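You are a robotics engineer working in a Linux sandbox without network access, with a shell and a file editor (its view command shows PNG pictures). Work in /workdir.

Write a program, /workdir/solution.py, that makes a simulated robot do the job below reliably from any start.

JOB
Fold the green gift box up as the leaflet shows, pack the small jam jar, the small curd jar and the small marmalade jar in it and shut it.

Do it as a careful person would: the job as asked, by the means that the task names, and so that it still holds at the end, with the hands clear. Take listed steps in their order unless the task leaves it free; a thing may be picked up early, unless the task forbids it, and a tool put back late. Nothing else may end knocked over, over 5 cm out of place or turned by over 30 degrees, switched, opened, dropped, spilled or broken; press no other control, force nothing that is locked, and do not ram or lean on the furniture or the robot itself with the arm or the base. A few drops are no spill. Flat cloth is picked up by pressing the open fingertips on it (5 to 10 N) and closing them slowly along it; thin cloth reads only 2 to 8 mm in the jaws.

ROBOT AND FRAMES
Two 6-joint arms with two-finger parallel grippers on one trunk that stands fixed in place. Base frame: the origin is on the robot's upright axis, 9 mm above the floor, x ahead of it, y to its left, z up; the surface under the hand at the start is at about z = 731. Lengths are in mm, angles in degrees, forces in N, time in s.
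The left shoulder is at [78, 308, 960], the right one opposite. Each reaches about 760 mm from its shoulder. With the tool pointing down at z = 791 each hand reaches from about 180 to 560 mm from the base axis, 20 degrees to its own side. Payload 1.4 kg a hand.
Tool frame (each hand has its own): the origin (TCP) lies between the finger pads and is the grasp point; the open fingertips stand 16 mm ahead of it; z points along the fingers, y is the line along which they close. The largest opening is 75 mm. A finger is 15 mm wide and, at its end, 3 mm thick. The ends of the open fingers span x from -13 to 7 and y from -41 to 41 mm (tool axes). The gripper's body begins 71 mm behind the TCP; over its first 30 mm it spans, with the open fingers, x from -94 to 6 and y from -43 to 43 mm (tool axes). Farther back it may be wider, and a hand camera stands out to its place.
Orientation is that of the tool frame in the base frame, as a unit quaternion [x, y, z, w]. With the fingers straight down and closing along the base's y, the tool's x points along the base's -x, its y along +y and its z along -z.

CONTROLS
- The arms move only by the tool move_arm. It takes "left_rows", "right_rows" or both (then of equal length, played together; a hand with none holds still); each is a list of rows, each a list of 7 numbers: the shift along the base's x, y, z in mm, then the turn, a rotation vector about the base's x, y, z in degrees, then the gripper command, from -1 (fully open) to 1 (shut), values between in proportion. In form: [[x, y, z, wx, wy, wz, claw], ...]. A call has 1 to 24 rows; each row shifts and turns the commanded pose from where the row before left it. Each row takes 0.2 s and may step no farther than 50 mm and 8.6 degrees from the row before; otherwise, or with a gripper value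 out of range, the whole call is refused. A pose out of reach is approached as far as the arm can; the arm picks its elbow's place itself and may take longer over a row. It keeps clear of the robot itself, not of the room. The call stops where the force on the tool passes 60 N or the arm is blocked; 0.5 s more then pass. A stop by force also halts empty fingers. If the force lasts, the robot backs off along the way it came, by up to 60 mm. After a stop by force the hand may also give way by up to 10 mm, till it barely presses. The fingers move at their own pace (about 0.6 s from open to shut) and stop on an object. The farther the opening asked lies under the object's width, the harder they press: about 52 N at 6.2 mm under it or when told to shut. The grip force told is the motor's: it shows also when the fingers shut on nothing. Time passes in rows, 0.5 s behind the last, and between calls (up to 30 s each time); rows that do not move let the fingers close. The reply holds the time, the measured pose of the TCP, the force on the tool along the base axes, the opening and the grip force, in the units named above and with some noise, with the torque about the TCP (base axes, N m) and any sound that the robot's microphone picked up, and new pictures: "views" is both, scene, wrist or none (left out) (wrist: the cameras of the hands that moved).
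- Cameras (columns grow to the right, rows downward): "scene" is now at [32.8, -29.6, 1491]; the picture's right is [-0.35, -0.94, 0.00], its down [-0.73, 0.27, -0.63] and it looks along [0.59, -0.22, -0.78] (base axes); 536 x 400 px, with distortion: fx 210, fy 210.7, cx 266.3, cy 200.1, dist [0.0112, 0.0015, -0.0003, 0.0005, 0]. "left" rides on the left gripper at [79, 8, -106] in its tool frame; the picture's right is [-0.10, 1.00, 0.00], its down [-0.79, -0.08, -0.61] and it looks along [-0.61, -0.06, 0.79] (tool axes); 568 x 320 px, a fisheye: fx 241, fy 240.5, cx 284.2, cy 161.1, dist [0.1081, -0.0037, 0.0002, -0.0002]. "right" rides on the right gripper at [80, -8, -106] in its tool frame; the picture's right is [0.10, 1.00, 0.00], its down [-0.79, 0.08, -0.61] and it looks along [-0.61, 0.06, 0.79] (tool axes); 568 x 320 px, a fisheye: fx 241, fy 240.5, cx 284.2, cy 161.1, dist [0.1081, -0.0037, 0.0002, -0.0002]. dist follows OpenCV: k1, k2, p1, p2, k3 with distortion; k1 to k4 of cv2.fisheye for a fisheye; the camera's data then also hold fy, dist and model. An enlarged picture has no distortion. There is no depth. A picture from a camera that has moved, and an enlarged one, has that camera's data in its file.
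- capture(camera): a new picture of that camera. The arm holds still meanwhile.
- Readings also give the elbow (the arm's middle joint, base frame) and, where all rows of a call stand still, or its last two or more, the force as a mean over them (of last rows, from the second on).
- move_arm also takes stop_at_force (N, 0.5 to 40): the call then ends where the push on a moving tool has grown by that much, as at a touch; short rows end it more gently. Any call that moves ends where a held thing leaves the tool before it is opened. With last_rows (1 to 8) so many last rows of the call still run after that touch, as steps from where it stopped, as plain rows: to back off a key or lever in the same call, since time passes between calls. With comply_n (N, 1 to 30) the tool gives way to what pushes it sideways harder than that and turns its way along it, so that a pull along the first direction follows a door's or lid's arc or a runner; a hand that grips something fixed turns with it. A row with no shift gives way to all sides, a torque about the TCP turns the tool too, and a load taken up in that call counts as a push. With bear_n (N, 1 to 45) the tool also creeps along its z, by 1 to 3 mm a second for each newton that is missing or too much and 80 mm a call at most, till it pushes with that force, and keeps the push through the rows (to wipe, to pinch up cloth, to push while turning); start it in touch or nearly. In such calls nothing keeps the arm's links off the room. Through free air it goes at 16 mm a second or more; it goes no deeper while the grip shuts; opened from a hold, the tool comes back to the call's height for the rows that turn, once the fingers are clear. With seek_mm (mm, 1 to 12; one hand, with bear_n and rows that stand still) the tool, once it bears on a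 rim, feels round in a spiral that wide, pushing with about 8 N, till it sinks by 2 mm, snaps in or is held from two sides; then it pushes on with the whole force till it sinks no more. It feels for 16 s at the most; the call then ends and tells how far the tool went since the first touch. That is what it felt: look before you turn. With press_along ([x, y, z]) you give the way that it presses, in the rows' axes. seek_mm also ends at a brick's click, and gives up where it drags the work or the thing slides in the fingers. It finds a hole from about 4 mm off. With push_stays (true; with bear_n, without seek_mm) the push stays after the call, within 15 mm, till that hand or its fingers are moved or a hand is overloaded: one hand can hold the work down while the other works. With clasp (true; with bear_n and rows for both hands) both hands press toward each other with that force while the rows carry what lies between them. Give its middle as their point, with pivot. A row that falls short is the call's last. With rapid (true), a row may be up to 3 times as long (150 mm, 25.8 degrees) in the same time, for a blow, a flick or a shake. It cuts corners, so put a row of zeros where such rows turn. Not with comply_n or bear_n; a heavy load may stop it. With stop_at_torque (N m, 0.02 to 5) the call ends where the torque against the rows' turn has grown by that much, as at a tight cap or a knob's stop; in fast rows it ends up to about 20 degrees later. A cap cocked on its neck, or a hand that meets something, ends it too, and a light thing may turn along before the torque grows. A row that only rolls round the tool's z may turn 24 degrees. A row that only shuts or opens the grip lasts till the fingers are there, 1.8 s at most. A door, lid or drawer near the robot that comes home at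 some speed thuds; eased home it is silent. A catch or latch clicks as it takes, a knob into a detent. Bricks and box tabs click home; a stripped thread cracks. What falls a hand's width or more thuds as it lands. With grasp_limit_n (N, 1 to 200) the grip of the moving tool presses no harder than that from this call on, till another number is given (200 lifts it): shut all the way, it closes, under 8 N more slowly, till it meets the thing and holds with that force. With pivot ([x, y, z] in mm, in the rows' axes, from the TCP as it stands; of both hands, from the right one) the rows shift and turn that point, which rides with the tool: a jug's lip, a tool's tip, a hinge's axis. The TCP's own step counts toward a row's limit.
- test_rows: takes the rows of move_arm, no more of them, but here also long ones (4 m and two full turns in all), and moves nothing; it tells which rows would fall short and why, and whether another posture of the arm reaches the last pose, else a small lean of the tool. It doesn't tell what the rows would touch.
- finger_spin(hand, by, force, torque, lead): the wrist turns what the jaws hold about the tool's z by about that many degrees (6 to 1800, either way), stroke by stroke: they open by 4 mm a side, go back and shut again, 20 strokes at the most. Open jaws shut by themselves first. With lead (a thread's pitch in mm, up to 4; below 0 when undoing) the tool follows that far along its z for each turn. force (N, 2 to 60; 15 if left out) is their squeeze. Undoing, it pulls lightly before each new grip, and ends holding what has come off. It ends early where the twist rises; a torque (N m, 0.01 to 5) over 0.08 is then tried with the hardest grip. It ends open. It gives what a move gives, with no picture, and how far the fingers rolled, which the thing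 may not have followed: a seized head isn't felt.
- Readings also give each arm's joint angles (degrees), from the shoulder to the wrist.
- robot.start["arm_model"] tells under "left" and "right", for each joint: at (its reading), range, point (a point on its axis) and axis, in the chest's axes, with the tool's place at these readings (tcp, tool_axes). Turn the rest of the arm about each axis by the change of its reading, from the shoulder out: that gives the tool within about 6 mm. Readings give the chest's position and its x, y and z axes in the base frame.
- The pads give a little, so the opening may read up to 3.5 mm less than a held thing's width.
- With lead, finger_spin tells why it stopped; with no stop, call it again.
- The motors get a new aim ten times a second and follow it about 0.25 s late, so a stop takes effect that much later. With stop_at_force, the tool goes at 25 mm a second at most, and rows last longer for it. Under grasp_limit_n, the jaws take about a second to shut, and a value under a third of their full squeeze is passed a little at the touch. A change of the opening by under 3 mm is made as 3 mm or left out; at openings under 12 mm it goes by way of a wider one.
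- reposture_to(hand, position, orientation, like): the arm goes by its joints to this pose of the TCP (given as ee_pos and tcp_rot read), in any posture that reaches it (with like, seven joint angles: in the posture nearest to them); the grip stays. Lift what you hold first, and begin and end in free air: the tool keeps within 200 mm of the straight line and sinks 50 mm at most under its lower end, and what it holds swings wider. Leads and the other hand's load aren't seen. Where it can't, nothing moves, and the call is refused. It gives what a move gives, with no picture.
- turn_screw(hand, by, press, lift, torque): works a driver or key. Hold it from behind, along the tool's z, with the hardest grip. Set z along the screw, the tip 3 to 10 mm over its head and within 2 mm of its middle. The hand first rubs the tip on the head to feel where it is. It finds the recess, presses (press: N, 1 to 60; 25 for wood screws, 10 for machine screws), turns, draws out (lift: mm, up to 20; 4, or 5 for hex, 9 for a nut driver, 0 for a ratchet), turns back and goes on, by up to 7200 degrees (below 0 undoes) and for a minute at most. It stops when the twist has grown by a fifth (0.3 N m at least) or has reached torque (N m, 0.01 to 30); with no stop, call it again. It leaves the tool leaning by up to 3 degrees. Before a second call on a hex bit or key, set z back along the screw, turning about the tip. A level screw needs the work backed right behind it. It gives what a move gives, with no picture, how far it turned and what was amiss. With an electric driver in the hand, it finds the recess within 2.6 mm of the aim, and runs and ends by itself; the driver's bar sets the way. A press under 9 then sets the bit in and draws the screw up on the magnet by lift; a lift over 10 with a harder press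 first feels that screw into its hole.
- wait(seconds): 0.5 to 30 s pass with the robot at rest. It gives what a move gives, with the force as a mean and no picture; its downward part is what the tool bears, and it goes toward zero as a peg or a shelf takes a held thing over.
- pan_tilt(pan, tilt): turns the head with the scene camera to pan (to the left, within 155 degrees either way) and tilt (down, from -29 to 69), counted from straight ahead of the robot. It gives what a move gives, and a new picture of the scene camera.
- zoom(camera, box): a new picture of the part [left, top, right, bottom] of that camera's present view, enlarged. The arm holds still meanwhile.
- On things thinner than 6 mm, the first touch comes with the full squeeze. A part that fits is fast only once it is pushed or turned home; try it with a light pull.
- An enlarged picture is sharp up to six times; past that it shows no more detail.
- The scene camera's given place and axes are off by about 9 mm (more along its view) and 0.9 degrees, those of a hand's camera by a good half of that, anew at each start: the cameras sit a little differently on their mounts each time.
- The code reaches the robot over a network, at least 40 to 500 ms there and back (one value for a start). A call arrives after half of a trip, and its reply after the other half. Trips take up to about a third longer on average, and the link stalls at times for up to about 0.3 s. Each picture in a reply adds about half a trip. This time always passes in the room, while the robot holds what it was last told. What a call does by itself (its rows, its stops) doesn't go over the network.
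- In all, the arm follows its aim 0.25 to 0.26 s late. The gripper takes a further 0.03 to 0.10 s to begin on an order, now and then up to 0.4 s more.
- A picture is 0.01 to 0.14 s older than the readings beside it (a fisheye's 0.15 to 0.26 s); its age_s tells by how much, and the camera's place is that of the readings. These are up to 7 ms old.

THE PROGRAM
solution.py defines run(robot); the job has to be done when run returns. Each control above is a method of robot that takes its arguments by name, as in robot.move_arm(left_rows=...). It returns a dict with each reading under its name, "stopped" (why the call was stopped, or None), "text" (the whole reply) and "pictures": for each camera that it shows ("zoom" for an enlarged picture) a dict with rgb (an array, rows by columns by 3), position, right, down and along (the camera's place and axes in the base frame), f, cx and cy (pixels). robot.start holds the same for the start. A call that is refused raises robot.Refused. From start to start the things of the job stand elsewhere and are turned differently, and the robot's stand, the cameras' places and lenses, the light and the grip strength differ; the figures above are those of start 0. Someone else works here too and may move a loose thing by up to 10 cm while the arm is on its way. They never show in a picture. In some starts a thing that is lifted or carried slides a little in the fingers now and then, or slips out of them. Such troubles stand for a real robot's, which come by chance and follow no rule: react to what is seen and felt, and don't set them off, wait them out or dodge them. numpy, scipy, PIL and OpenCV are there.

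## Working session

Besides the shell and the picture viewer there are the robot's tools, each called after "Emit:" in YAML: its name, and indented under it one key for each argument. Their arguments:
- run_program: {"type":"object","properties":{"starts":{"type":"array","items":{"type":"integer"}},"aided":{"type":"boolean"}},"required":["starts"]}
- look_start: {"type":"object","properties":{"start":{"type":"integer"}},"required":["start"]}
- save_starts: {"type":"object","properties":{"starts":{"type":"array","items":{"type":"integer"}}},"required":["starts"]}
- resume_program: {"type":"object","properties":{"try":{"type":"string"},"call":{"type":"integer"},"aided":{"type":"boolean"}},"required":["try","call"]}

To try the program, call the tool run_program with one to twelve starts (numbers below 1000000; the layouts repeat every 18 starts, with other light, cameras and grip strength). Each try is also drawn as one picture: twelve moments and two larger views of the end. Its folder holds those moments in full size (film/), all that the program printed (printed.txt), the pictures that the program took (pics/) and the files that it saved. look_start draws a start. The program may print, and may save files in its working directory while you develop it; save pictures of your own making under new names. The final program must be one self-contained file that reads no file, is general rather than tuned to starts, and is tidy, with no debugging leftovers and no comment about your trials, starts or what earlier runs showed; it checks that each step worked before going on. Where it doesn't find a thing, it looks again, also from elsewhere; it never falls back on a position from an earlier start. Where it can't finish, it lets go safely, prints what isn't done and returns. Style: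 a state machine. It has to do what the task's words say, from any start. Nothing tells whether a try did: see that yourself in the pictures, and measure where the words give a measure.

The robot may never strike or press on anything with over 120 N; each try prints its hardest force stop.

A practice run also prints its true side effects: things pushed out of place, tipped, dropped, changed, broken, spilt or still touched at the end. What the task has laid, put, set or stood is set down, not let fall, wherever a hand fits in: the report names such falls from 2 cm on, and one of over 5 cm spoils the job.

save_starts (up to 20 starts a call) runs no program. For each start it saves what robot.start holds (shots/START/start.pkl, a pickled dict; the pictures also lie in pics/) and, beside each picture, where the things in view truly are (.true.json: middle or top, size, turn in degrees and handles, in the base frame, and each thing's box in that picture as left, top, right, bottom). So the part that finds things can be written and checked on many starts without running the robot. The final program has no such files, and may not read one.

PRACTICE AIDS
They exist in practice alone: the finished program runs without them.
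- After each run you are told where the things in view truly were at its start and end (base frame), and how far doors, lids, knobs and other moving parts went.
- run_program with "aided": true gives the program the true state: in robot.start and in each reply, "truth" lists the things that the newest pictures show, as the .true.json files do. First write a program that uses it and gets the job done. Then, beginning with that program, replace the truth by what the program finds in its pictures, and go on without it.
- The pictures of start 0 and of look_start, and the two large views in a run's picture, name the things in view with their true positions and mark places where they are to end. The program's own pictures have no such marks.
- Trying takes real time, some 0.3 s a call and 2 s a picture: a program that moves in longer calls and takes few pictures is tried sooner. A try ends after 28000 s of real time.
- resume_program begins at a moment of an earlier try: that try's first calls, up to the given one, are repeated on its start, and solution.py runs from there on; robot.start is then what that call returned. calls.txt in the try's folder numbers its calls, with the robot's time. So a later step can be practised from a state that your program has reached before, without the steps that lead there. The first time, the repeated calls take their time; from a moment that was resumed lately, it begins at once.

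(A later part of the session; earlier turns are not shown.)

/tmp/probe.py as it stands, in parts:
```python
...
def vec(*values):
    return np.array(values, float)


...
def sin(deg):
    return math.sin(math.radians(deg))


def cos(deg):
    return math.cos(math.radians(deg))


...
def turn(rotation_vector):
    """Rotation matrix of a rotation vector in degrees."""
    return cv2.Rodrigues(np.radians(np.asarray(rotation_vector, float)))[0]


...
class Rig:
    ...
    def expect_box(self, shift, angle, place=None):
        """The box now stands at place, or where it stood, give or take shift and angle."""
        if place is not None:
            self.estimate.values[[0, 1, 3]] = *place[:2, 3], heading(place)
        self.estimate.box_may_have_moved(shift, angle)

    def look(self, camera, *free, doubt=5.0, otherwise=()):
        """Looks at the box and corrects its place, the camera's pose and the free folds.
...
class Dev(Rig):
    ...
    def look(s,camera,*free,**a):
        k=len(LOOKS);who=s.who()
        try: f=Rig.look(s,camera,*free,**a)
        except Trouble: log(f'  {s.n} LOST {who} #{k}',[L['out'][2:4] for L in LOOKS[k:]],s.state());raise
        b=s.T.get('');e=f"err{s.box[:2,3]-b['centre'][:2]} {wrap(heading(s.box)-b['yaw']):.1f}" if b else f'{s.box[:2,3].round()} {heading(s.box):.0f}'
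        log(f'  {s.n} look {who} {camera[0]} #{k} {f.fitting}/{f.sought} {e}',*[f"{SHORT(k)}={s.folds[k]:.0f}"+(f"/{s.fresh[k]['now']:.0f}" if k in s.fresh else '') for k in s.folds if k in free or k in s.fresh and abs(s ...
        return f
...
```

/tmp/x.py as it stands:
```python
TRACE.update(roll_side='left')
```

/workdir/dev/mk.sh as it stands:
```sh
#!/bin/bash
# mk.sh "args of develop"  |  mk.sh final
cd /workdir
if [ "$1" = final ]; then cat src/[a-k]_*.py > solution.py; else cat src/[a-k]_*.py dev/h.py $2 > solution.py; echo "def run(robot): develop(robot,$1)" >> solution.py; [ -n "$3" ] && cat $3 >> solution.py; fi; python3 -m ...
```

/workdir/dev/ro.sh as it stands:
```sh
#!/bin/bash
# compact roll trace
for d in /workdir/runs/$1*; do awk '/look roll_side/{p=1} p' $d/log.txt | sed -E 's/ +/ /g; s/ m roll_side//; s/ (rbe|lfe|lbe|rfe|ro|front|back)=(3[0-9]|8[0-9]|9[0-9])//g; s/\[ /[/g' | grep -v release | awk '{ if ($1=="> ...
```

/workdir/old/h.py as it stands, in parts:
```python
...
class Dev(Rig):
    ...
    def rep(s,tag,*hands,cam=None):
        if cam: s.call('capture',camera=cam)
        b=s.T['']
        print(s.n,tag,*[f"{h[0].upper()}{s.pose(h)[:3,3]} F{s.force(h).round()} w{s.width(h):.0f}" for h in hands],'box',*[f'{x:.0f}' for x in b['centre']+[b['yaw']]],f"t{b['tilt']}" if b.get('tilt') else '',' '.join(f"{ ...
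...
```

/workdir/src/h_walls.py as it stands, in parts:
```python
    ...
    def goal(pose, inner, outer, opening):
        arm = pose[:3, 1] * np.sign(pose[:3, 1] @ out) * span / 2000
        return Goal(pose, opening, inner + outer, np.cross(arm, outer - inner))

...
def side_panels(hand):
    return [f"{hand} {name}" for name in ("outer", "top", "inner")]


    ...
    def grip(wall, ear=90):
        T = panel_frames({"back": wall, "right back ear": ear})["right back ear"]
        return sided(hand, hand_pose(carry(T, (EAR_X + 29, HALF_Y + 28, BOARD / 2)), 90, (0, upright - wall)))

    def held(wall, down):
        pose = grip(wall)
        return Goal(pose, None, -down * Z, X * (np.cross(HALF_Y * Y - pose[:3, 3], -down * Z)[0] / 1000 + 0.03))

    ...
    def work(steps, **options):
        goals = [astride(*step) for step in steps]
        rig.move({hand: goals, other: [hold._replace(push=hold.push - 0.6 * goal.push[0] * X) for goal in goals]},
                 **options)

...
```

```bash
cd /workdir && dev/ro.sh 116 | head -18; dev/ro.sh 117 | head -18
```

```text
 275 look roll_side l #1 199/214 err[4. 0.2] -0.4/87/86 lo=36/36 lt=2/1 li=0/1
 276 L[-165 5 46] lag[1 -1 -1] F[1 0 -1] w45.2 R[91 20 25] lag[-1 5 7] F[0 -3 -17] w2.0 | box 411 0 -90 lo=49
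 278 L[-132 2 64] lag[0 2 1] F[1 0 0] w55.8 R[89 21 26] lag[1 4 6] F[0 -3 -17] w2.0 | box 409 -1 -89 lt=2 lo=74
 280 L[-105 1 73] lag[0 3 0] F[3 1 -1] w58.9 R[89 21 26] lag[2 5 6] F[-1 -3 -17] w2.0 | box 409 -1 -89 lt=4 li=3 lo=90
 282 L[-85 -2 62] lag[2 6 6] F[5 1 -3] w58.9 R[89 20 26] lag[1 5 6] F[-1 -3 -17] w2.0 | box 397 -9 -82 lt=28 lo=90 li=12
 284 L[-85 -1 50] lag[1 5 9] F[0 -1 -6] w35.5 R[90 20 26] lag[0 5 6] F[-1 -3 -17] w2.0 | box 397 -9 -82 lt=93 lo=82 li=11
 ! 286 stopped in row 4 (left hand): the held thing left the tool; the commanded pose is now the measured one
 287 L[-87 -4 44] lag[2 8 14] F[-1 -1 -4] w23.0 R[88 21 28] lag[2 4 4] F[0 -2 -8] w2.0 | box 394 -8 -82 lt=92 lo=89 li=58
 289 L[-86 -6 38] lag[2 10 16] F[-1 -1 -6] w23.0 R[90 19 26] lag[0 6 6] F[0 -3 -18] w2.0 | box 394 -8 -82 lt=98 lo=89 li=63
 291 L[-81 -6 30] lag[-2 10 13] F[-1 -1 -5] w23.0 R[90 19 26] lag[0 6 6] F[0 -3 -18] w2.0 | box 394 -8 -82 lo=89 li=63 lt=98
 293 L[-78 -2 21] lag[-3 6 5] F[0 1 -3] w27.3 R[90 19 26] lag[0 6 6] F[0 -3 -18] w2.0 | box 395 -7 -82 li=62 lo=90 lt=98
 295 L[-79 2 16] lag[-2 2 -4] F[1 2 -5] w30.4 R[90 19 26] lag[0 6 6] F[0 -3 -18] w2.0 | box 396 -7 -83 li=68 lo=90 lt=93
 297 L[-85 7 17] lag[-5 -3 -3] F[0 0 -1] w10.1 R[94 18 26] lag[-4 7 6] F[0 -2 -18] w2.0 | box 397 -9 -84 lo=90 li=110 lt=70
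 299 L[-91 9 15] lag[1 -5 -4] F[-6 0 -12] w10.1 R[97 16 25] lag[-7 9 7] F[3 -2 -18] w2.0 | box 399 -8 -86 lo=90 li=105 lt=76
 ! 301 heard: click
 301 L[-95 9 5] lag[1 -5 0] F[-6 0 -7] w17.9 R[97 16 25] lag[-7 9 7] F[3 -2 -18] w2.0 | box 399 -7 -86 lo=90 li=92 lt=88
 303 L[-92 4 89] lag[2 0 1] F[1 -1 2] w30.0 R[93 17 26] lag[-3 8 6] F[0 -2 -18] w2.0 | box 398 -8 -85 t2 lt=87 li=92 lo=90
 305 look roll_side l #2 238/264 err[7.4 3.3] -0.2 lbe=79/89 lo=90/90 lt=80/87 li=100/92/95
 297 look roll_side l #1 136/178 err[-7.7 -0.5] 0.1/84/89 lo=32/31 lt=3/5 li=2/2
 298 L[-166 2 46] lag[2 2 -1] F[3 1 -1] w45.4 R[90 15 24] lag[0 10 8] F[1 -2 -17] w2.1 | box 405 2 -90 lt=5 lo=48
 300 L[-133 3 67] lag[1 1 -2] F[3 1 -1] w56.3 R[89 15 24] lag[1 10 8] F[0 -2 -17] w2.1 | box 405 1 -90 lt=6 li=2 lo=74
 302 L[-106 2 74] lag[1 2 0] F[3 1 -1] w59.2 R[89 14 24] lag[1 11 8] F[0 -2 -17] w2.1 | box 405 1 -90 lt=7 li=3 lo=90
 304 L[-87 0 64] lag[4 4 4] F[6 1 -3] w56.3 R[87 14 24] lag[3 11 8] F[-1 -2 -17] w2.1 | box 405 1 -90 lt=36 lo=90 li=12
 306 L[-86 -2 58] lag[2 6 1] F[5 2 -11] w33.2 R[87 14 24] lag[3 11 8] F[-1 -2 -17] w2.1 | box 405 1 -90 lt=64 lo=90 li=14
 308 L[-87 -3 61] lag[2 7 -3] F[5 3 -18] w24.6 R[90 13 23] lag[0 12 9] F[0 -2 -17] w2.1 | box 405 1 -90 lt=64 li=18 lo=90
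 310 L[-87 -3 61] lag[3 7 -7] F[4 4 -21] w24.1 R[88 14 24] lag[2 11 8] F[0 -2 -17] w2.1 | box 405 1 -90 lt=69 li=24 lo=90
 312 L[-87 -7 33] lag[4 11 9] F[0 0 -8] w24.1 R[88 14 24] lag[2 11 8] F[0 -2 -17] w2.1 | box 405 1 -90 lo=90 li=90 lt=76
 314 L[-83 -11 18] lag[2 15 9] F[0 0 -2] w27.3 R[88 14 24] lag[2 11 8] F[0 -2 -17] w2.1 | box 405 1 -90 li=85 lo=90 lt=75
 316 L[-82 -4 10] lag[2 8 2] F[1 1 -3] w30.0 R[89 14 24] lag[2 11 8] F[0 -2 -17] w2.1 | box 405 1 -90 li=88 lo=90 lt=74
 318 L[-91 0 12] lag[1 4 1] F[0 0 1] w8.8 R[90 13 24] lag[0 12 8] F[1 -2 -18] w2.1 | box 405 0 -91 lo=90 li=112 lt=68
 320 L[-95 -3 8] lag[5 7 3] F[-7 0 -10] w9.0 R[94 13 22] lag[-4 12 10] F[4 -2 -17] w2.1 | box 406 0 -91 lo=90 li=111 lt=69
 322 L[-100 -4 3] lag[6 8 2] F[-6 1 -8] w18.1 R[95 13 22] lag[-5 12 10] F[4 -2 -17] w2.1 | box 406 0 -91 lo=90 li=111 lt=69
 324 L[-90 3 92] lag[0 1 -2] F[0 0 0] w29.6 R[92 13 23] lag[-2 12 9] F[1 -2 -17] w2.1 | box 407 1 -92 li=65 lt=42 lo=52
 326 look roll_side l #2 184/221 err[-7. 1.4] 0.9 lo=49/51 lt=48/42 li=60/65
!! Trying to roll the left side wall in: the left outer panel stands at 49 degrees.
END 334 State.LEFT_ROLL box 407 1 -92 lid=-36 li=65 flap=17 cpu 17
```

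```bash
cd /workdir && python3 - <<'E'
import sys;sys.path.insert(0,'dev');from ed import F
f=F('h_')
f.cut("""    for step in [(175, 25, 62, 45),""","""    work([(95, 13, -3, 22""","""    for step in [(175, 25, 62, 45), (148, 42, 64, 62, (-1, 0)), (122, 50, 65, 70, (-1.5, -0.3)), (96, 47, 60, 65, (-2.8, -2.3)),
          (95, 40, 46, 51, (-2, -5))]:
        work([step], speed=60)
    rig.folds.update(zip(side_panels(hand), (90, 55, 18)))
    rig.expect_box(6, 4)
    rig.look(hand, *side_panels(hand), doubt=8)
    for step in [(95, 48, 30, 31, (-1.2, -9)), (95, 45, 14, 28, (-1, -8)), (95, 28, 4, 29, (-1, -5)), (95, 13, -3, 30, (-1, -3))]:
        work([step], speed=60)
""")
f.rep("""        middle = vec(x - span / 2 * cos(lean), 4, z""","""        middle = vec(x - span / 2 * cos(lean), 3 + toward_hold * max(0, lean) / 6, z""")
f.rep("vec(push[0], 0, push[1])))","vec(push[0], 0.2 * toward_hold * max(0, -push[0]), push[1])))")
f.rep("""    hold = rig.goal[other]

    def astride""","""    hold = rig.goal[other]
    toward_hold = np.sign(hold.pose[1, 3])

    def astride""")
f.rep("""    def held(wall, down):
        pose = grip(wall)""","""    def held(wall, down):
        pose = grip(wall, 108)""")
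E
dev/mk.sh "resume=('110_start12',263),until='RIGHT_ROLL',most=1" /tmp/x.py
```

```text
(no output)
```

Emit:
resume_program:
  try: "110_start12"
  call: 263
  aided: true

```text
start 12: the program ran to its end; ended at 550 s after 61 calls; force stops 0; side effects: none; picture: runs/118_start12/film.png
truly, at the start (base frame, mm): green gift box middle [408.0, 139.0, 745.0], turned -102.0 degrees; small jam jar middle [386.0, 398.0, 763.0], turned 126.0 degrees; green gift box inside top [412.0, 138.0, 746.0], turned -102.0 degrees; small curd jar middle [572.0, 314.0, 763.0], turned 104.0 degrees; small marmalade jar middle [629.0, -123.0, 763.0], turned 110.0 degrees; green gift box right front ear middle [304.0, 46.0, 745.0], turned to -0.0 degrees (shut 90.0, open 0.0); green gift box right inner wall middle [367.0, -51.0, 745.0], turned to -0.0 degrees (shut 90.0, open 0.0); green gift box right wall top middle [374.0, -18.0, 745.0], turned to -0.0 degrees (shut 90.0, open 0.0); green gift box right outer wall middle [381.0, 16.0, 745.0], turned to -0.0 degrees (shut 90.0, open 0.0); green gift box left front ear middle [352.0, 266.0, 745.0], turned to -0.0 degrees (shut 90.0, open 0.0); green gift box right back ear middle [464.0, 11.0, 745.0], turned to 0.0 degrees (shut 90.0, open 0.0); green gift box front wall middle [327.0, 156.0, 745.0], turned to 0.0 degrees (shut 90.0, open 0.0); green gift box left outer wall middle [434.0, 261.0, 745.0], turned to -0.0 degrees (shut 90.0, open 0.0); green gift box left wall top middle [441.0, 295.0, 745.0], turned to -0.0 degrees (shut 90.0, open 0.0); green gift box left inner wall middle [448.0, 328.0, 745.0], turned to -0.0 degrees (shut 90.0, open 0.0); green gift box back wall middle [489.0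, 121.0, 745.0], turned to -0.0 degrees (shut 90.0, open 0.0)
truly, at the end (base frame, mm): green gift box middle [413.0, 11.0, 745.0], turned -88.0 degrees; small jam jar middle [386.0, 398.0, 763.0], turned 126.0 degrees; green gift box inside top [417.0, 11.0, 746.0], turned -88.0 degrees; small curd jar middle [598.0, 335.0, 763.0], turned 107.0 degrees; small marmalade jar middle [644.0, -264.0, 763.0], turned 96.0 degrees; green gift box left wall top middle [410.0, 101.0, 807.0], turned to 93.8 degrees (shut 90.0, open 0.0); green gift box right inner wall middle [418.0, -162.0, 805.0], turned to 1.2 degrees (shut 90.0, open 0.0); green gift box left lid wing middle [492.0, 119.0, 848.0], turned to 0.0 degrees (shut 90.0, open 0.0); green gift box left inner wall middle [411.0, 97.0, 777.0], turned to 85.6 degrees (shut 90.0, open 0.0); green gift box left outer wall middle [410.0, 105.0, 776.0], turned to 89.6 degrees (shut 90.0, open 0.0); green gift box left front ear middle [381.0, 100.0, 775.0], turned to 89.4 degrees (shut 90.0, open 0.0); green gift box left back ear middle [440.0, 102.0, 775.0], turned to 89.4 degrees (shut 90.0, open 0.0); green gift box right wall top middle [417.0, -136.0, 784.0], turned to 1.2 degrees (shut 90.0, open 0.0); green gift box lid middle [495.0, 14.0, 849.0], turned to -33.4 degrees (shut 90.0, open 0.0); green gift box right lid wing middle [498.0, -91.0, 848.0], turned to 0.1 degrees (shut 90.0, open 0.0); green gift box front wall middle [361.0, 10.0, 776.0], turned to 88.5 degrees (shut 90.0, open 0.0)
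truly, parts that move: green gift box right front ear turns from 90 (shut) to 0 (open) degrees: -0 at the start, -0 to 90.1 on the way, 90 at the end; green gift box right inner wall turns from 90 (shut) to 0 (open) degrees: -0 at the start, -0 to 1.3 on the way, 1.2 at the end; green gift box right wall top turns from 90 (shut) to 0 (open) degrees: -0 at the start, -0 to 1.3 on the way, 1.2 at the end; green gift box right outer wall turns from 90 (shut) to 0 (open) degrees: -0 at the start, -0 to 36.6 on the way, 36.1 at the end; green gift box left front ear turns from 90 (shut) to 0 (open) degrees: -0 at the start, -0 to 90.1 on the way, 89.4 at the end; green gift box right back ear turns from 90 (shut) to 0 (open) degrees: 0 at the start, 0 to 93.2 on the way, 86.6 at the end; green gift box front wall turns from 90 (shut) to 0 (open) degrees: 0 at the start, 0 to 88.5 on the way, 88.5 at the end; green gift box left outer wall turns from 90 (shut) to 0 (open) degrees: -0 at the start, -0 to 90.4 on the way, 89.6 at the end
```

```bash
cd /workdir && dev/mk.sh "resume=('110_start13',284),until='PACK',most=1" /tmp/x.py
```

```text
(no output)
```

Emit:
resume_program:
  try: "110_start13"
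  call: 284
  aided: true

```text
start 13: the program ran to its end; ended at 680 s after 112 calls; force stops 0; side effects: none; picture: runs/119_start13/film.png
truly, at the start (base frame, mm): green gift box middle [363.0, 27.0, 743.0], turned -177.0 degrees; small jam jar middle [570.0, 295.0, 762.0], turned 24.0 degrees; green gift box inside top [363.0, 23.0, 745.0], turned -177.0 degrees; small curd jar middle [475.0, 206.0, 762.0], turned -15.0 degrees; small marmalade jar middle [351.0, -322.0, 762.0], turned -1.0 degrees; green gift box right lid wing middle [266.0, -142.0, 743.0], turned to 0.0 degrees (shut 90.0, open 0.0); green gift box right back ear middle [254.0, -60.0, 743.0], turned to 0.0 degrees (shut 90.0, open 0.0); green gift box lid middle [371.0, -137.0, 743.0], turned to -0.0 degrees (shut 90.0, open 0.0); green gift box back wall middle [367.0, -56.0, 743.0], turned to -0.0 degrees (shut 90.0, open 0.0); green gift box right outer wall middle [238.0, 21.0, 743.0], turned to -0.0 degrees (shut 90.0, open 0.0); green gift box right wall top middle [203.0, 20.0, 743.0], turned to -0.0 degrees (shut 90.0, open 0.0); green gift box right inner wall middle [169.0, 18.0, 743.0], turned to -0.0 degrees (shut 90.0, open 0.0); green gift box tuck flap middle [374.0, -215.0, 743.0], turned to -0.0 degrees (shut 90.0, open 0.0); green gift box right front ear middle [247.0, 103.0, 743.0], turned to -0.0 degrees (shut 90.0, open 0.0); green gift box left lid wing middle [476.0, -132.0, 743.0], turned to 0.0 degrees (shut 90.0, open 0.0); green gift box left back ear middle [479.0, -49.0, 743.0], turned to 0.0 degrees (shut 90.0, open 0.0)
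truly, at the end (base frame, mm): green gift box middle [404.0, 10.0, 743.0], turned -88.0 degrees; small jam jar middle [570.0, 295.0, 762.0], turned 24.0 degrees; green gift box inside top [408.0, 10.0, 745.0], turned -88.0 degrees; small curd jar middle [514.0, 401.0, 762.0], turned 11.0 degrees; small marmalade jar middle [335.0, -421.0, 762.0], turned -21.0 degrees; green gift box right wall top middle [407.0, -80.0, 806.0], turned to 93.7 degrees (shut 90.0, open 0.0); green gift box right lid wing middle [488.0, -93.0, 847.0], turned to 0.1 degrees (shut 90.0, open 0.0); green gift box right inner wall middle [407.0, -76.0, 775.0], turned to 85.7 degrees (shut 90.0, open 0.0); green gift box right outer wall middle [407.0, -84.0, 775.0], turned to 89.6 degrees (shut 90.0, open 0.0); green gift box right front ear middle [377.0, -81.0, 774.0], turned to 89.4 degrees (shut 90.0, open 0.0); green gift box lid middle [485.0, 13.0, 847.0], turned to -33.7 degrees (shut 90.0, open 0.0); green gift box left wall top middle [401.0, 100.0, 806.0], turned to 93.4 degrees (shut 90.0, open 0.0); green gift box front wall middle [352.0, 8.0, 774.0], turned to 89.3 degrees (shut 90.0, open 0.0); green gift box left lid wing middle [481.0, 118.0, 847.0], turned to 0.0 degrees (shut 90.0, open 0.0); green gift box back wall middle [456.0, 12.0, 775.0], turned to 89.1 degrees (shut 90.0, open 0.0); green gift box tuck flap middle [521.0, 14.0, 915.0], turned to 17.3 degrees (shut 90.0, open 0.0)
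truly, parts that move: green gift box right lid wing turns from 90 (shut) to 0 (open) degrees: 0 at the start, 0 to 0.1 on the way, 0.1 at the end; green gift box right back ear turns from 90 (shut) to 0 (open) degrees: 0 at the start, 0 to 91.2 on the way, 89.4 at the end; green gift box lid turns from 90 (shut) to 0 (open) degrees: -0 at the start, -33.7 to -0 on the way, -33.7 at the end; green gift box back wall turns from 90 (shut) to 0 (open) degrees: -0 at the start, -0 to 89.1 on the way, 89.1 at the end; green gift box right outer wall turns from 90 (shut) to 0 (open) degrees: -0 at the start, -0 to 90.4 on the way, 89.6 at the end; green gift box right wall top turns from 90 (shut) to 0 (open) degrees: -0 at the start, -0 to 98.8 on the way, 93.7 at the end; green gift box right inner wall turns from 90 (shut) to 0 (open) degrees: -0 at the start, -0 to 110.3 on the way, 85.7 at the end; green gift box tuck flap turns from 90 (shut) to 0 (open) degrees: -0 at the start, -0 to 17.3 on the way, 17.3 at the end
```

```bash
cd /workdir && dev/ro.sh 118 | head -16; dev/ro.sh 119 | grep -v '^ *[0-9]* m ' | head -48
```

```text
 277 look roll_side l #1 194/217 err[4.3 -0.3] -0.3/86 lo=36/37 lt=2/1 li=0/1
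 278 L[-165 12 45] lag[0 1 0] F[1 1 0] w45.2 R[87 21 30] lag[-6 5 2] F[-1 -1 -21] w2.0 | box 413 10 -90 lo=49
 280 L[-134 12 68] lag[-1 2 2] F[1 1 0] w62.0 R[87 21 30] lag[-6 5 1] F[-1 -1 -21] w2.0 | box 413 10 -90 lt=3 li=2 lo=76
 282 L[-107 12 82] lag[0 2 -1] F[2 1 -1] w70.2 R[87 21 30] lag[-6 5 1] F[-2 -1 -21] w2.0 | box 413 10 -90 li=4 lt=4 lo=90
 284 L[-81 9 69] lag[1 4 6] F[3 1 -2] w64.0 R[86 21 30] lag[-5 5 1] F[-2 -1 -21] w2.0 | box 413 10 -90 lt=33 li=14 lo=90
 286 L[-78 10 57] lag[1 0 1] F[2 1 -5] w50.7 R[87 21 30] lag[-6 5 2] F[-2 -1 -21] w2.0 | box 413 9 -89 lt=63 li=12 lo=90
 288 look roll_side l #2 246/292 err[4.3 0.4] -0.6/90 lo=90/90 lt=60/64 li=18/12
 289 L[-86 8 48] lag[5 0 8] F[-1 -1 -5] w30.8 R[87 21 30] lag[-6 6 2] F[-1 -1 -21] w2.0 | box 412 9 -88 lt=98 lo=88 li=24
 291 L[-84 8 45] lag[2 -2 3] F[0 0 -7] w27.7 R[87 21 30] lag[-5 5 2] F[-1 -1 -21] w2.3 | box 412 9 -88 lt=98 li=37 lo=88
 293 L[-81 8 34] lag[1 -4 -5] F[1 1 -8] w27.7 R[87 21 30] lag[-6 6 2] F[-1 -1 -21] w2.3 | box 412 9 -88 li=52 lt=98 lo=90
 295 L[-81 8 18] lag[1 -5 -6] F[1 1 -6] w28.5 R[87 21 30] lag[-6 6 2] F[-1 -1 -21] w2.3 | box 412 9 -88 li=63 lo=90 lt=96
 297 L[-90 8 19] lag[0 -5 -5] F[0 0 -2] w8.6 R[88 20 30] lag[-7 6 2] F[-1 -1 -21] w2.3 | box 412 8 -88 lo=90 li=112 lt=68
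 299 L[-96 8 18] lag[6 -5 -6] F[-6 1 -13] w9.4 R[92 21 28] lag[-11 6 3] F[3 -1 -21] w2.3 | box 412 9 -88 lo=90 li=107 lt=73
 ! 301 heard: click
 301 L[-101 5 6] lag[7 -2 -1] F[-5 0 -8] w17.9 R[91 21 28] lag[-10 6 3] F[3 -1 -21] w2.3 | box 412 11 -89 lo=90 li=95 lt=86
 303 L[-92 5 90] lag[2 -2 0] F[0 -1 1] w30.0 R[86 21 30] lag[-5 6 2] F[-1 -1 -21] w2.3 | box 412 11 -88 t2 lt=85 li=94 lo=90
 297 look roll_side l #1 137/178 err[-8.5 -0.1] 0.5/87 lo=36/35 lt=3/5 li=2/2
 298 L[-166 13 46] lag[2 1 -1] F[2 1 -1] w45.4 R[86 18 26] lag[-5 8 6] F[0 -2 -19] w2.1 | box 406 5 -89 lt=5 lo=48
 300 L[-134 13 71] lag[0 1 -1] F[1 0 0] w61.9 R[86 18 26] lag[-4 8 6] F[-1 -2 -19] w2.1 | box 406 5 -89 lt=7 li=2 lo=74
 302 L[-108 13 82] lag[0 1 0] F[2 0 -1] w70.8 R[85 18 26] lag[-4 8 6] F[-1 -2 -19] w2.1 | box 406 5 -89 lt=8 li=4 lo=88
 304 L[-82 12 72] lag[3 1 3] F[4 1 -2] w64.7 R[85 19 26] lag[-4 8 6] F[-2 -1 -19] w2.1 | box 406 5 -89 lt=32 li=13 lo=90
 306 L[-79 11 55] lag[2 0 3] F[1 0 -4] w50.8 R[85 19 26] lag[-4 8 6] F[-1 -1 -19] w2.1 | box 406 4 -88 lt=67 li=13 lo=90
 308 look roll_side l #2 125/193 err[-9.7 0.5] -0.4/90 lo=91/90 lt=61/68 li=22/13
 309 L[-86 1 46] lag[5 7 10] F[-2 -1 -4] w31.5 R[85 19 25] lag[-4 7 6] F[-1 -2 -18] w2.1 | box 406 4 -88 lt=92 lo=90 li=34
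 311 L[-84 -3 39] lag[3 8 9] F[-1 0 -5] w27.3 R[85 19 25] lag[-4 7 6] F[-1 -2 -18] w2.1 | box 406 4 -88 lt=93 lo=89 li=52
 313 L[-81 -4 23] lag[1 8 6] F[0 0 -3] w29.4 R[85 19 25] lag[-4 7 6] F[-1 -2 -18] w2.1 | box 406 4 -88 li=62 lo=89 lt=94
 315 L[-81 -2 11] lag[1 5 1] F[0 1 -3] w29.4 R[85 19 25] lag[-4 7 6] F[-1 -2 -18] w2.1 | box 406 4 -88 li=69 lo=90 lt=93
 317 L[-91 -1 12] lag[1 4 1] F[0 0 1] w8.8 R[86 18 25] lag[-5 8 7] F[0 -2 -19] w2.1 | box 406 3 -88 lo=90 li=111 lt=69
 319 L[-95 -3 9] lag[5 6 3] F[-7 0 -10] w9.0 R[91 18 24] lag[-10 9 8] F[3 -2 -18] w2.1 | box 406 4 -88 lo=90 li=111 lt=69
 321 L[-100 -6 4] lag[6 9 1] F[-6 2 -9] w18.9 R[91 18 24] lag[-10 9 8] F[3 -2 -18] w2.1 | box 406 4 -88 lo=90 li=106 lt=74
 323 L[-89 5 91] lag[-1 -2 -1] F[0 -1 1] w30.4 R[86 18 25] lag[-5 8 7] F[0 -2 -18] w2.1 | box 406 4 -88 lt=75 li=104 lo=90
 325 look roll_side l #4 183/214 err[-5.7 2.7] 0.2/90 lo=90/90 lt=80/75 li=100/104
 330 L[-86 1 74] lag[1 -1 0] F[1 0 -2] w0.0 | box 406 5 -88 lt=76 li=103 lo=90 lid=-34
 332 look roll_side l #6 89/94 err[-6. 1.7] 0.2/90
 333 L[-86 0 74] lag[1 0 0] F[1 0 -2] w0.0 | box 406 5 -88 lt=76 li=103 lo=90 lid=-34
 ! 335 heard: click
 335 L[-88 -6 62] lag[3 6 4] F[1 0 -16] w0.0 | box 406 5 -88 lt=93 li=86 lo=90 lid=-34
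 347 R[190 -9 36] lag[1 2 0] F[0 0 0] w39.3 | box 405 6 -88 li=86 lt=93 lo=90
 349 look roll_side r #8 168/222 err[-9.7 2.4] -0.2/90/88/35 rt=1/1 ri=1/1
 350 R[164 -7 44] lag[1 -1 1] F[1 -1 1] w45.1 L[-46 -52 36] lag[1 1 4] F[-1 0 -12] w2.5 | box 405 6 -89 t1 li=86 lt=93 lo=90 ro=49
 352 R[133 -8 67] lag[2 0 2] F[1 -1 1] w61.9 L[-46 -53 36] lag[1 2 4] F[-1 0 -11] w2.5 | box 405 6 -89 t1 rt=3 ri=2 ro=76 li=86 lt=93 lo=90
 354 R[104 -9 82] lag[4 1 0] F[1 0 1] w70.1 L[-46 -53 36] lag[1 1 4] F[-1 0 -11] w2.5 | box 405 6 -89 t1 rt=6 ri=5 li=86 lt=93 lo=90
 356 R[80 -11 70] lag[0 4 5] F[-2 0 -1] w64.5 L[-46 -53 36] lag[1 2 4] F[0 0 -11] w2.5 | box 405 7 -89 rt=33 ri=13 li=86 lt=93 lo=90
 358 R[78 -11 52] lag[0 6 6] F[0 0 -3] w51.0 L[-47 -53 36] lag[2 2 4] F[0 0 -12] w2.5 | box 405 7 -88 rt=72 ri=12 li=86 lt=93 lo=90
 360 look roll_side r #10 211/252 err[-10.8 3.4] -0.3/90 rt=66/72 ri=20/12
 361 R[85 -17 41] lag[-3 15 14] F[2 -1 -3] w32.3 L[-47 -52 36] lag[2 0 4] F[-1 -1 -11] w2.5 | box 404 8 -89 rt=99 ri=34 li=86 lt=93 lo=90 lid=-34
 363 R[85 -17 34] lag[-3 18 14] F[1 1 -4] w26.9 L[-46 -53 35] lag[1 1 4] F[-1 -1 -11] w2.5 | box 404 8 -89 rt=99 ri=51 li=86 lt=93 lo=90 lid=-34
 365 R[83 -12 18] lag[-3 15 11] F[0 1 -2] w29.4 L[-46 -53 35] lag[1 1 4] F[-1 0 -11] w2.5 | box 404 8 -89 ri=69 rt=91 li=86 lt=93 lo=90 lid=-34
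 367 R[81 -8 8] lag[-1 11 4] F[0 1 -3] w30.0 L[-46 -53 35] lag[1 1 4] F[-1 0 -11] w2.5 | box 404 8 -89 ri=70 rt=91 li=86 lt=93 lo=90 lid=-34
 369 R[91 -4 10] lag[-1 7 4] F[0 1 2] w8.8 L[-48 -53 35] lag[3 1 4] F[-1 0 -12] w2.5 | box 404 10 -88 ri=110 rt=70 li=86 lt=93 lo=90
 371 R[93 -8 6] lag[-3 11 6] F[7 1 -9] w8.8 L[-50 -52 35] lag[5 1 5] F[-4 -1 -12] w2.5 | box 404 10 -88 ri=110 rt=70 li=86 lt=93 lo=90
 373 R[98 -8 4] lag[-4 11 1] F[6 3 -10] w18.9 L[-50 -52 35] lag[5 1 5] F[-4 -1 -12] w2.5 | box 404 10 -88 ri=106 rt=74 li=86 lt=93 lo=90
 375 R[88 5 92] lag[2 -2 -2] F[0 0 1] w30.4 L[-49 -53 35] lag[4 2 4] F[-1 -1 -12] w2.5 | box 404 10 -88 rt=76 li=86 lt=93 lo=90 ri=103
 377 look roll_side r #11 219/240 err[-8.1 1.6] -0.0/90 rt=80/77 ri=100/102
 382 R[84 3 73] lag[1 -3 1] F[-1 0 -1] w0.0 | box 404 10 -88 rt=78 ri=101 lid=-34 lt=93
 384 look roll_side r #13 70/90 err[-7.6 1. ] -0.1
 385 R[86 0 71] lag[-1 0 3] F[0 0 1] w0.0 | box 404 10 -88 rt=78 ri=101 lid=-34 lt=93
 387 R[87 -1 71] lag[-2 1 3] F[0 0 2] w0.0 | box 404 10 -88 rt=78 ri=101 lid=-34 lt=93
 389 R[84 0 75] lag[1 0 -1] F[0 0 1] w0.0 | box 404 10 -88 rt=78 ri=101 lid=-34 lt=93
 391 R[84 1 76] lag[1 -1 -2] F[0 0 1] w0.0 | box 404 10 -88 rt=78 ri=101 lid=-34 lt=93
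 ! 393 heard: click
 393 R[86 -5 61] lag[-1 5 5] F[0 0 -15] w0.0 | box 404 10 -88 rt=94 ri=86 lid=-34 lt=93 lo=90
END 396 State.PACK box 404 10 -88 rt=94 ri=86 lid=-34 lt=93 flap=17 cpu 50
```

```bash
cd /workdir && python3 - <<'E'
import sys;sys.path.insert(0,'dev');from ed import F
f=F('h_')
f.cut("""    for step in [(175, 25, 62, 45),""","""    work([(103, 8, -2, 20)""","""    work([(175, 25, 62, 45), (148, 42, 64, 62, (-1, 0)), (122, 50, 65, 70, (-1.5, -0.3)),
          (96, 47, 60, 65, (-2.8, -2.3)), (95, 40, 46, 51, (-2, -4.5))], speed=60, rest=1)
    rig.folds.update(zip(side_panels(hand), (90, 65, max(13, rig.folds[f"{hand} inner"] - 10))))
    rig.expect_box(6, 4)
    with contextlib.suppress(Trouble):
        rig.look(hand, *side_panels(hand))
    work([(95, 48, 30, 31, (-1.2, -7.5)), (95, 45, 14, 28, (-1, -7)), (95, 28, 4, 29, (-1, -5)),
          (95, 13, -3, 30, (-1, -3.5))], speed=60, rest=2)
    work([(95, 13, -3, 22, (-1, -1)), (95, 14, -2, 10, (0, 0), 8)], rest=2)
    work([(95, 12, -3, 10, (6, -10), 8)], speed=60, rest=2)
    work([(103, 6, -5, 18, (7.5, -7))], speed=20, rest=2)
""")
f.rep("3 + toward_hold * max(0, lean) / 6, z + span / 2 * sin(lean))","3 + toward_hold * np.interp(lean, (30, 60), (0, 10)),\n                     z + span / 2 * sin(lean))")
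f.rep('''"""The outer fingertip is at (x, z)."""''','''"""The outer fingertip is at (x, z). A level push aims at the holding hand, lest the box turn."""''')
f.rep('''"""Pulls the back wall upright by its ear and holds the box down by it."""''','''"""Pulls the back wall upright by its ear, turned in past the front ear, and holds the box down by it."""''')
E
awk '/STATE.* LID/{p=1} p' runs/110_start6/log.txt | sed -E 's/ +/ /g; s/\[ /[/g' | grep -v release | head -42 | cut -c1-150; echo; awk '/STATE.* LID/{p=1} p' runs/110_start15/log.txt | sed -E 's/ +/ /g; s/\[ /[/g' | grep -v release | head -26 | tail -14| cut -c1-150
```

```text
STATE 454 LID box 409 -1 -89 rw=53 lw=54 rt=94 lt=94 ro=90 lo=90 rfe=89 lfe=89 ri=86 li=85 rbe=90
 455 m pinch_front R[46 -51 84] lag[-1 -1 0] F[-1 0 -2] w36.0
 456 look pinch_front r #80 86/108 err[-5.6 2.4] -1.0 front=91/90
 457 m pinch_front R[46 -50 40] lag[-1 -1 -1] F[-1 0 -2] w36.0
 458 m pinch_front R[47 -51 39] lag[-2 0 1] F[-1 0 -2] w2.4
 459 m hold_front R[48 -54 36] lag[-3 3 4] F[1 0 -13] w2.4
 460 m lower_lid L[-164 59 129] lag[0 -2 -1] F[0 1 0] w46.5
 461 look lower_lid l #81 107/117 err[-5.9 1.8] -0.0 lid=-13/-14 lw=54/54
 462 m lower_lid L[-52 45 125] lag[0 -4 2] F[1 -1 -2] w24.6
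 463 m let_go R[49 -55 36] lag[-1 1 0] F[0 0 -1] w30.6
 464 m let_go R[72 -52 125] lag[-1 -1 0] F[0 0 1] w30.6
 466 m lower_lid R[165 45 130] lag[-1 -2 -2] F[-1 2 0] w45.6
 467 look lower_lid r #82 129/146 err[-5.9 2.9] -0.0 lid=-4/-4 rw=52/53
 468 m lower_lid R[53 43 126] lag[-2 -3 1] F[-3 0 -2] w24.9
 469 m lower_lid L[-51 -5 86] lag[0 0 6] F[0 -1 -1] w24.9 R[54 -7 87] lag[-2 2 5] F[-3 1 -2] w24.9
 470 m lower_lid L[-190 -12 142] lag[0 -3 -2] F[0 0 0] w45.9
 471 look lower_lid l #83 119/170 err[-5.2 -2.7] -0.3 lid=51/52 lw=88/88
 472 m press L[-83 -2 93] lag[-5 -2 -13] F[3 1 -6] w0.0
 473 look press l #85 110/162 err[-8.2 -0.1] 0.1 lid=51/64 rw=148/156
 474 m press L[-86 -9 85] lag[-2 5 -19] F[6 3 -11] w0.0
!! Trying to lower the lid with its wings inside: the left hand didn't land on the box.
STATE 482 LID box 383 -30 -104 rw=96 flap=52 lid=19 rt=94 lw=87 ri=86 ro=90 rbe=90 rfe=90 lt=94 back=90
 483 m find_box_again L[-435 -181 240] lag[0 0 0] F[0 0 0] w14.1 R[444 -120 240] lag[-1 -1 0] F[0 0 2] w38.7
 485 LOST find_box_again #87 [(98, 190), (98, 193)] box 383 -30 -104 rw=95 rt=94 ro=90 ri=86 flap=52 lw=87
!! Trying to lower the lid with its wings inside: the box doesn't look as it should.
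STATE 491 LID box 383 -30 -104 rw=95 rt=94 ro=90 ri=86
 492 m find_box_again L[-415 -258 241] lag[0 -1 -1] F[0 0 -2] w27.9 R[434 -16 240] lag[-2 -1 0] F[0 0 0] w52.8
 494 look find_box_again s #89 154/234 err[-3.5 1.7] 0.1 flap=67/52 rw=148/95
 495 m pinch_front R[47 -54 83] lag[-2 1 1] F[-1 0 -2] w37.5
 496 LOST pinch_front #91 [(17, 137), (69, 141)] box 409 8 -107 rw=94 rt=93 ro=90 ri=86 flap=67 front=90 lid=40 back=90 lw=88 lt=94 lfe=90
!! Trying to lower the lid with its wings inside: the box doesn't look as it should.
END 503 State.LID box 410 9 -107 rw=94 flap=66 rt=93 lid=37 ro=90 ri=86 front=90 back=90 lw=87 lt=94 lfe=90 cpu 138

 408 look lower_lid r #72 133/156 err[2.9 -2.4] 0.2 lid=-2/-3 rw=53/53
 409 m lower_lid R[52 42 126] lag[0 -2 1] F[-2 0 -2] w24.8
 410 m lower_lid L[-53 -5 85] lag[2 0 7] F[1 -1 -2] w24.8 R[52 -5 85] lag[-1 0 6] F[-1 0 -2] w24.8
 411 m lower_lid L[-191 -13 143] lag[1 -2 -3] F[0 0 0] w46.0
 412 look lower_lid l #73 181/205 err[3. -5.8] -0.7 lid=53/54 lw=88/88
 413 m press L[-89 -5 79] lag[1 1 1] F[1 0 -1] w0.0
 414 look press l #74 159/198 err[3.2 -5.4] -0.6
 415 m press L[-91 -8 65] lag[3 4 1] F[2 0 -4] w0.0
 416 m press L[-92 -10 62] lag[4 6 4] F[2 0 -17] w0.0
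 417 m lower_lid R[90 -3 64] lag[-1 -9 -1] F[1 -1 -3] w70.0
 418 m lower_lid R[190 -15 140] lag[0 0 0] F[0 0 0] w70.0
 419 look lower_lid r #75 149/220 err[2.3 -0.6] -0.8 lid=35/35 flap=62/63 rw=85/87
 420 m lift_off L[-86 -9 83] lag[-1 0 -1] F[-1 0 1] w0.0
 421 m lift_off L[-87 -9 123] lag[0 0 -1] F[-1 0 1] w0.0
```

```bash
cd /workdir && cat src/d_see.py; sed -n '/^PANELS/,$p' src/a_geom.py | head -60; sed -n '/^class Picture/,/def project/p' src/b_cam.py
```

```text
# ---------------------------------------------------------------- the box in pictures

def draw_panel_map():
    """The number of the panel at each half millimetre of the flat blank; -1 beside it."""
    drawn = np.full((1201, 1201), -1, np.int8)
    for number, (*_, outline) in enumerate(PANELS.values()):
        cv2.fillPoly(drawn, [np.round((np.array(outline) + 300) * 2).astype(np.int32)], number)
    return drawn


PANEL_MAP = draw_panel_map()
NARROW, WIDE = (14, 8, 4, 2.5), (30, 20, 12, 6, 2.5)  # pixels within which an edge is sought, round by round
RIMS = {name: along_outline(panel[3], 4.0) for name, panel in PANELS.items()}


def panel_at(points):
    cells = np.clip(np.round((points[..., :2] + 300) * 2), 0, 1200).astype(int)
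    return PANEL_MAP[cells[..., 1], cells[..., 0]]


def panels_met(frames, eye, rays):
    """The panel that each ray meets first (-1: none), and whether it is green there or a cut edge."""
    nearest, met, green = np.full(len(rays), np.inf), np.full(len(rays), -1), np.zeros(len(rays), bool)
    for number, (name, T) in enumerate(frames.items()):
        outline = np.array(PANELS[name][3])
        start, way = carry(inverse(T), eye), rays @ T[:3, :3] + 1e-9
        low, high = (np.r_[outline.min(0), 0] - start) / way, (np.r_[outline.max(0), BOARD] - start) / way
        enter, leave = np.minimum(low, high), np.maximum(low, high).min(1)
        which = np.flatnonzero((enter.max(1) < leave) & (leave > 0))
        steps = np.linspace(enter.max(1)[which], leave[which], 7, axis=1)
        points = start + steps[..., None] * way[which, None]
        inside = panel_at(points) == number
        rows, first = np.arange(len(which)), inside.argmax(1)
        across = way[which] / np.linalg.norm(way[which, :2], axis=1, keepdims=True)
        on_face = (first == 0) & (enter[which].argmax(1) == 2)
        on_crease = panel_at(points[rows, first] - 1.5 * across) >= 0
        nearer = inside.any(1) & (steps[rows, first] < nearest[which])
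        nearest[which[nearer]] = steps[rows, first][nearer]
        met[which[nearer]], green[which[nearer]] = number, (on_face | on_crease)[nearer]
    return met, green


def green_outline(picture, camera, folds):
    """Where green should end in the picture of a camera whose pose in the box frame is given.

    Rows of: panel number, point on the flat blank, its pixel, outward normal in the picture.
    """
    frames, view, eye = panel_frames(folds), inverse(camera), camera[:3, 3]
    rows = []
    for number, (name, T) in enumerate(frames.items()):
        points, directions = RIMS[name]
        for z in (0, BOARD):
            flat = at_height(points, z)
            rows.append(np.column_stack([np.full(len(flat), number), flat, carry(T, flat),
                                         at_height(directions, 0) @ T[:3, :3].T]))
    rows = np.concatenate(rows)
    rows = rows[picture.holds(picture.project(carry(view, rows[:, 4:7])), 4)]
    rays = rows[:, 4:7] - eye
    rays /= np.linalg.norm(rays, axis=1, keepdims=True)
    aside = np.cross(rays, rows[:, 7:])
    slant = np.linalg.norm(aside, axis=1, keepdims=True)
    aside /= (slant + 1e-9) * picture.focal[0]
    met, green = map(np.array, zip(*[panels_met(frames, eye, rays + step * aside) for step in (-2.5, -0.7, 0.7, 2.5)]))
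    ends = (green[0] == green[1]) & (green[1] != green[2]) & (green[2] == green[3])
    ends &= (met[1:3] == rows[:, 0]).any(0) & (slant[:, 0] > 0.2)
    pixels = picture.project(rays @ view[:3, :3].T * 100)
    along = picture.project((rays + 1e-3 * rows[:, 7:]) @ view[:3, :3].T * 100) - pixels
    normals = along[:, ::-1] * (-1, 1) / (np.linalg.norm(along, axis=1, keepdims=True) + 1e-12)
    outward = picture.project((rays + aside) @ view[:3, :3].T * 100) - pixels
    normals *= np.sign((normals * outward).sum(1) * (green[1] - 0.5))[:, None]
    return np.column_stack([rows[:, :4], pixels, normals])[ends]


def unmistakable(pixels, normals, reach):
    """Which outline points have no like edge beside them."""
    apart = pixels[None] - pixels[:, None]
    across = abs((apart * normals[:, None]).sum(-1))
    along = abs((apart * normals[:, None, ::-1] * (1, -1)).sum(-1))
    return ~((across > 2) & (across < reach) & (along < 4) & (normals @ normals.T > 0.8)).any(1)


def find_card_edges(picture, pixels, normals, reach):
    """Along each normal, the place where green ends, whether it does, and whether a hand hides it."""
    offsets = np.arange(-reach - 2, reach + 3.1, 0.5)
    rgb = picture.colours(pixels[:, None] + offsets[:, None] * normals[:, None])
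    green, dark = picture.is_card(rgb), rgb.max(-1) < 70
    allowed = np.roll(green, 4, 1) & ~np.roll(green, -4, 1) & ~np.roll(dark, -5, 1) & (abs(offsets) <= reach)
    found, strength = steepest_rise(rgb @ vec(0.75, -1, 0.25).astype(np.float32), offsets, allowed)
    hidden = ((rgb.max(-1) < 110) & ~green)[:, abs(offsets) < 3].mean(1) > 0.3
    return pixels + found[:, None] * normals, strength > 70 * picture.card, hidden


class Fit(NamedTuple):
    change: np.ndarray
    covariance: np.ndarray
    fitting: int
    sought: int

    @property
    def share(self):
        return self.fitting / (self.sought + 10)


def fit_box(picture, camera, folds, free, prior):
    """Fits the camera's pose in the box frame, and the free folds, to the outline of the green.

    prior is the covariance of these unknowns.
    """
    root = np.linalg.cholesky(prior)

    def state(values):
        change = root @ values
        return nudged(camera, change), {**folds, **{name: folds[name] + d for name, d in zip(free, change[6:])}}

    def fit_from(values, reaches):
        for reach in reaches:
            rows = green_outline(picture, *state(values))
            rows = rows[unmistakable(rows[:, 4:6], rows[:, 6:8], 1.5 * reach)]
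            if not len(rows):
                return Fit(np.zeros(len(prior)), prior, 0, 0)
            seen, found, hidden = find_card_edges(picture, rows[:, 4:6], rows[:, 6:8], reach)
            rows, seen = rows[found], seen[found]

            def residuals(v):
                pose, angles = state(v)
                T = np.array(list(panel_frames(angles).values()))[rows[:, 0].astype(int)]
                points = np.einsum("nij,nj->ni", T[:, :3, :3], rows[:, 1:4]) + T[:, :3, 3]
                return ((picture.project(carry(inverse(pose), points)) - seen) * rows[:, 6:8]).sum(1)

            values, covariance = solve(residuals, values, np.full(len(values), 0.4), max(0.6, reach / 5), 2)
        return Fit(root @ values, root @ covariance @ root.T / 0.4 ** 2,
                   int(np.sum(abs(residuals(values)) < 1.2)), int(np.sum(found | ~hidden)))

    best = max((fit_from(np.zeros(len(prior)), reaches) for reaches in (NARROW, WIDE)), key=lambda fit: fit.share)
    for step in np.eye(len(prior))[6:][np.diag(root)[6:] > 3]:
        for size in (1, -1, 2.5, -2.5):
            if best.share < 0.88:
                start = np.linalg.solve(root, best.change * (1 - step)) + size * step
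                best = max(best, fit_from(start, NARROW), key=lambda fit: fit.share)
    for step in np.eye(len(prior))[:2]:
        for size in (2, -2):
            if best.share < 0.8:
                best = max(best, fit_from(np.linalg.solve(root, best.change) + size * step, WIDE), key=lambda fit: fit.share)
    return best
PANELS = blank_panels()


def panel_frames(folds):
    """For each panel, the motion from the flat blank to its folded place."""
    frames = {}
    for name, (parent, point, axis, _) in PANELS.items():
        fold = about(vec(*point, BOARD / 2), axis * folds.get(name, 0.0))
        frames[name] = fold if parent == "table" else frames[parent] @ fold
    return frames


def along_outline(corners, spacing):
    """Points along a closed outline, and the outline's direction at each."""
    corners = np.asarray(corners, float)
    points, directions = [], []
    for a, b in zip(corners, np.roll(corners, -1, 0)):
        count = max(1, round(np.linalg.norm(b - a) / spacing))
        points += [a + (b - a) * (i + 0.5) / count for i in range(count)]
        directions += [unit(b - a)] * count
    return np.array(points), np.array(directions)


def at_height(points, z):
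    return np.column_stack([points, np.full(len(points), z)])


def box_outlines(folds):
    """The corners of each panel in the box frame."""
    return [carry(T, at_height(PANELS[name][3], BOARD / 2)) for name, T in panel_frames(folds).items()]
class Picture:
    """A picture with its lens; pose is the camera's frame as the robot reads it.

    gains take out the camera's colour cast, card is the greenness of the box.
    """

    def __init__(self, data, gains=1.0, card=0.12):
        self.card = card
        self.rgb = (np.asarray(data["rgb"]) * gains).astype(np.float32)
        self.height, self.width = self.rgb.shape[:2]
        axes = np.column_stack([data["right"], data["down"], data["along"]])
        self.pose = frame(data["position"], Rotation.from_matrix(axes).as_matrix())
        self.focal = vec(data["f"], data.get("fy", data["f"]))
        self.centre = vec(data["cx"], data["cy"])
        self.model = data.get("model")
        self.dist = np.asarray(data.get("dist", np.zeros(5)), float)

    def project(self, points):
```

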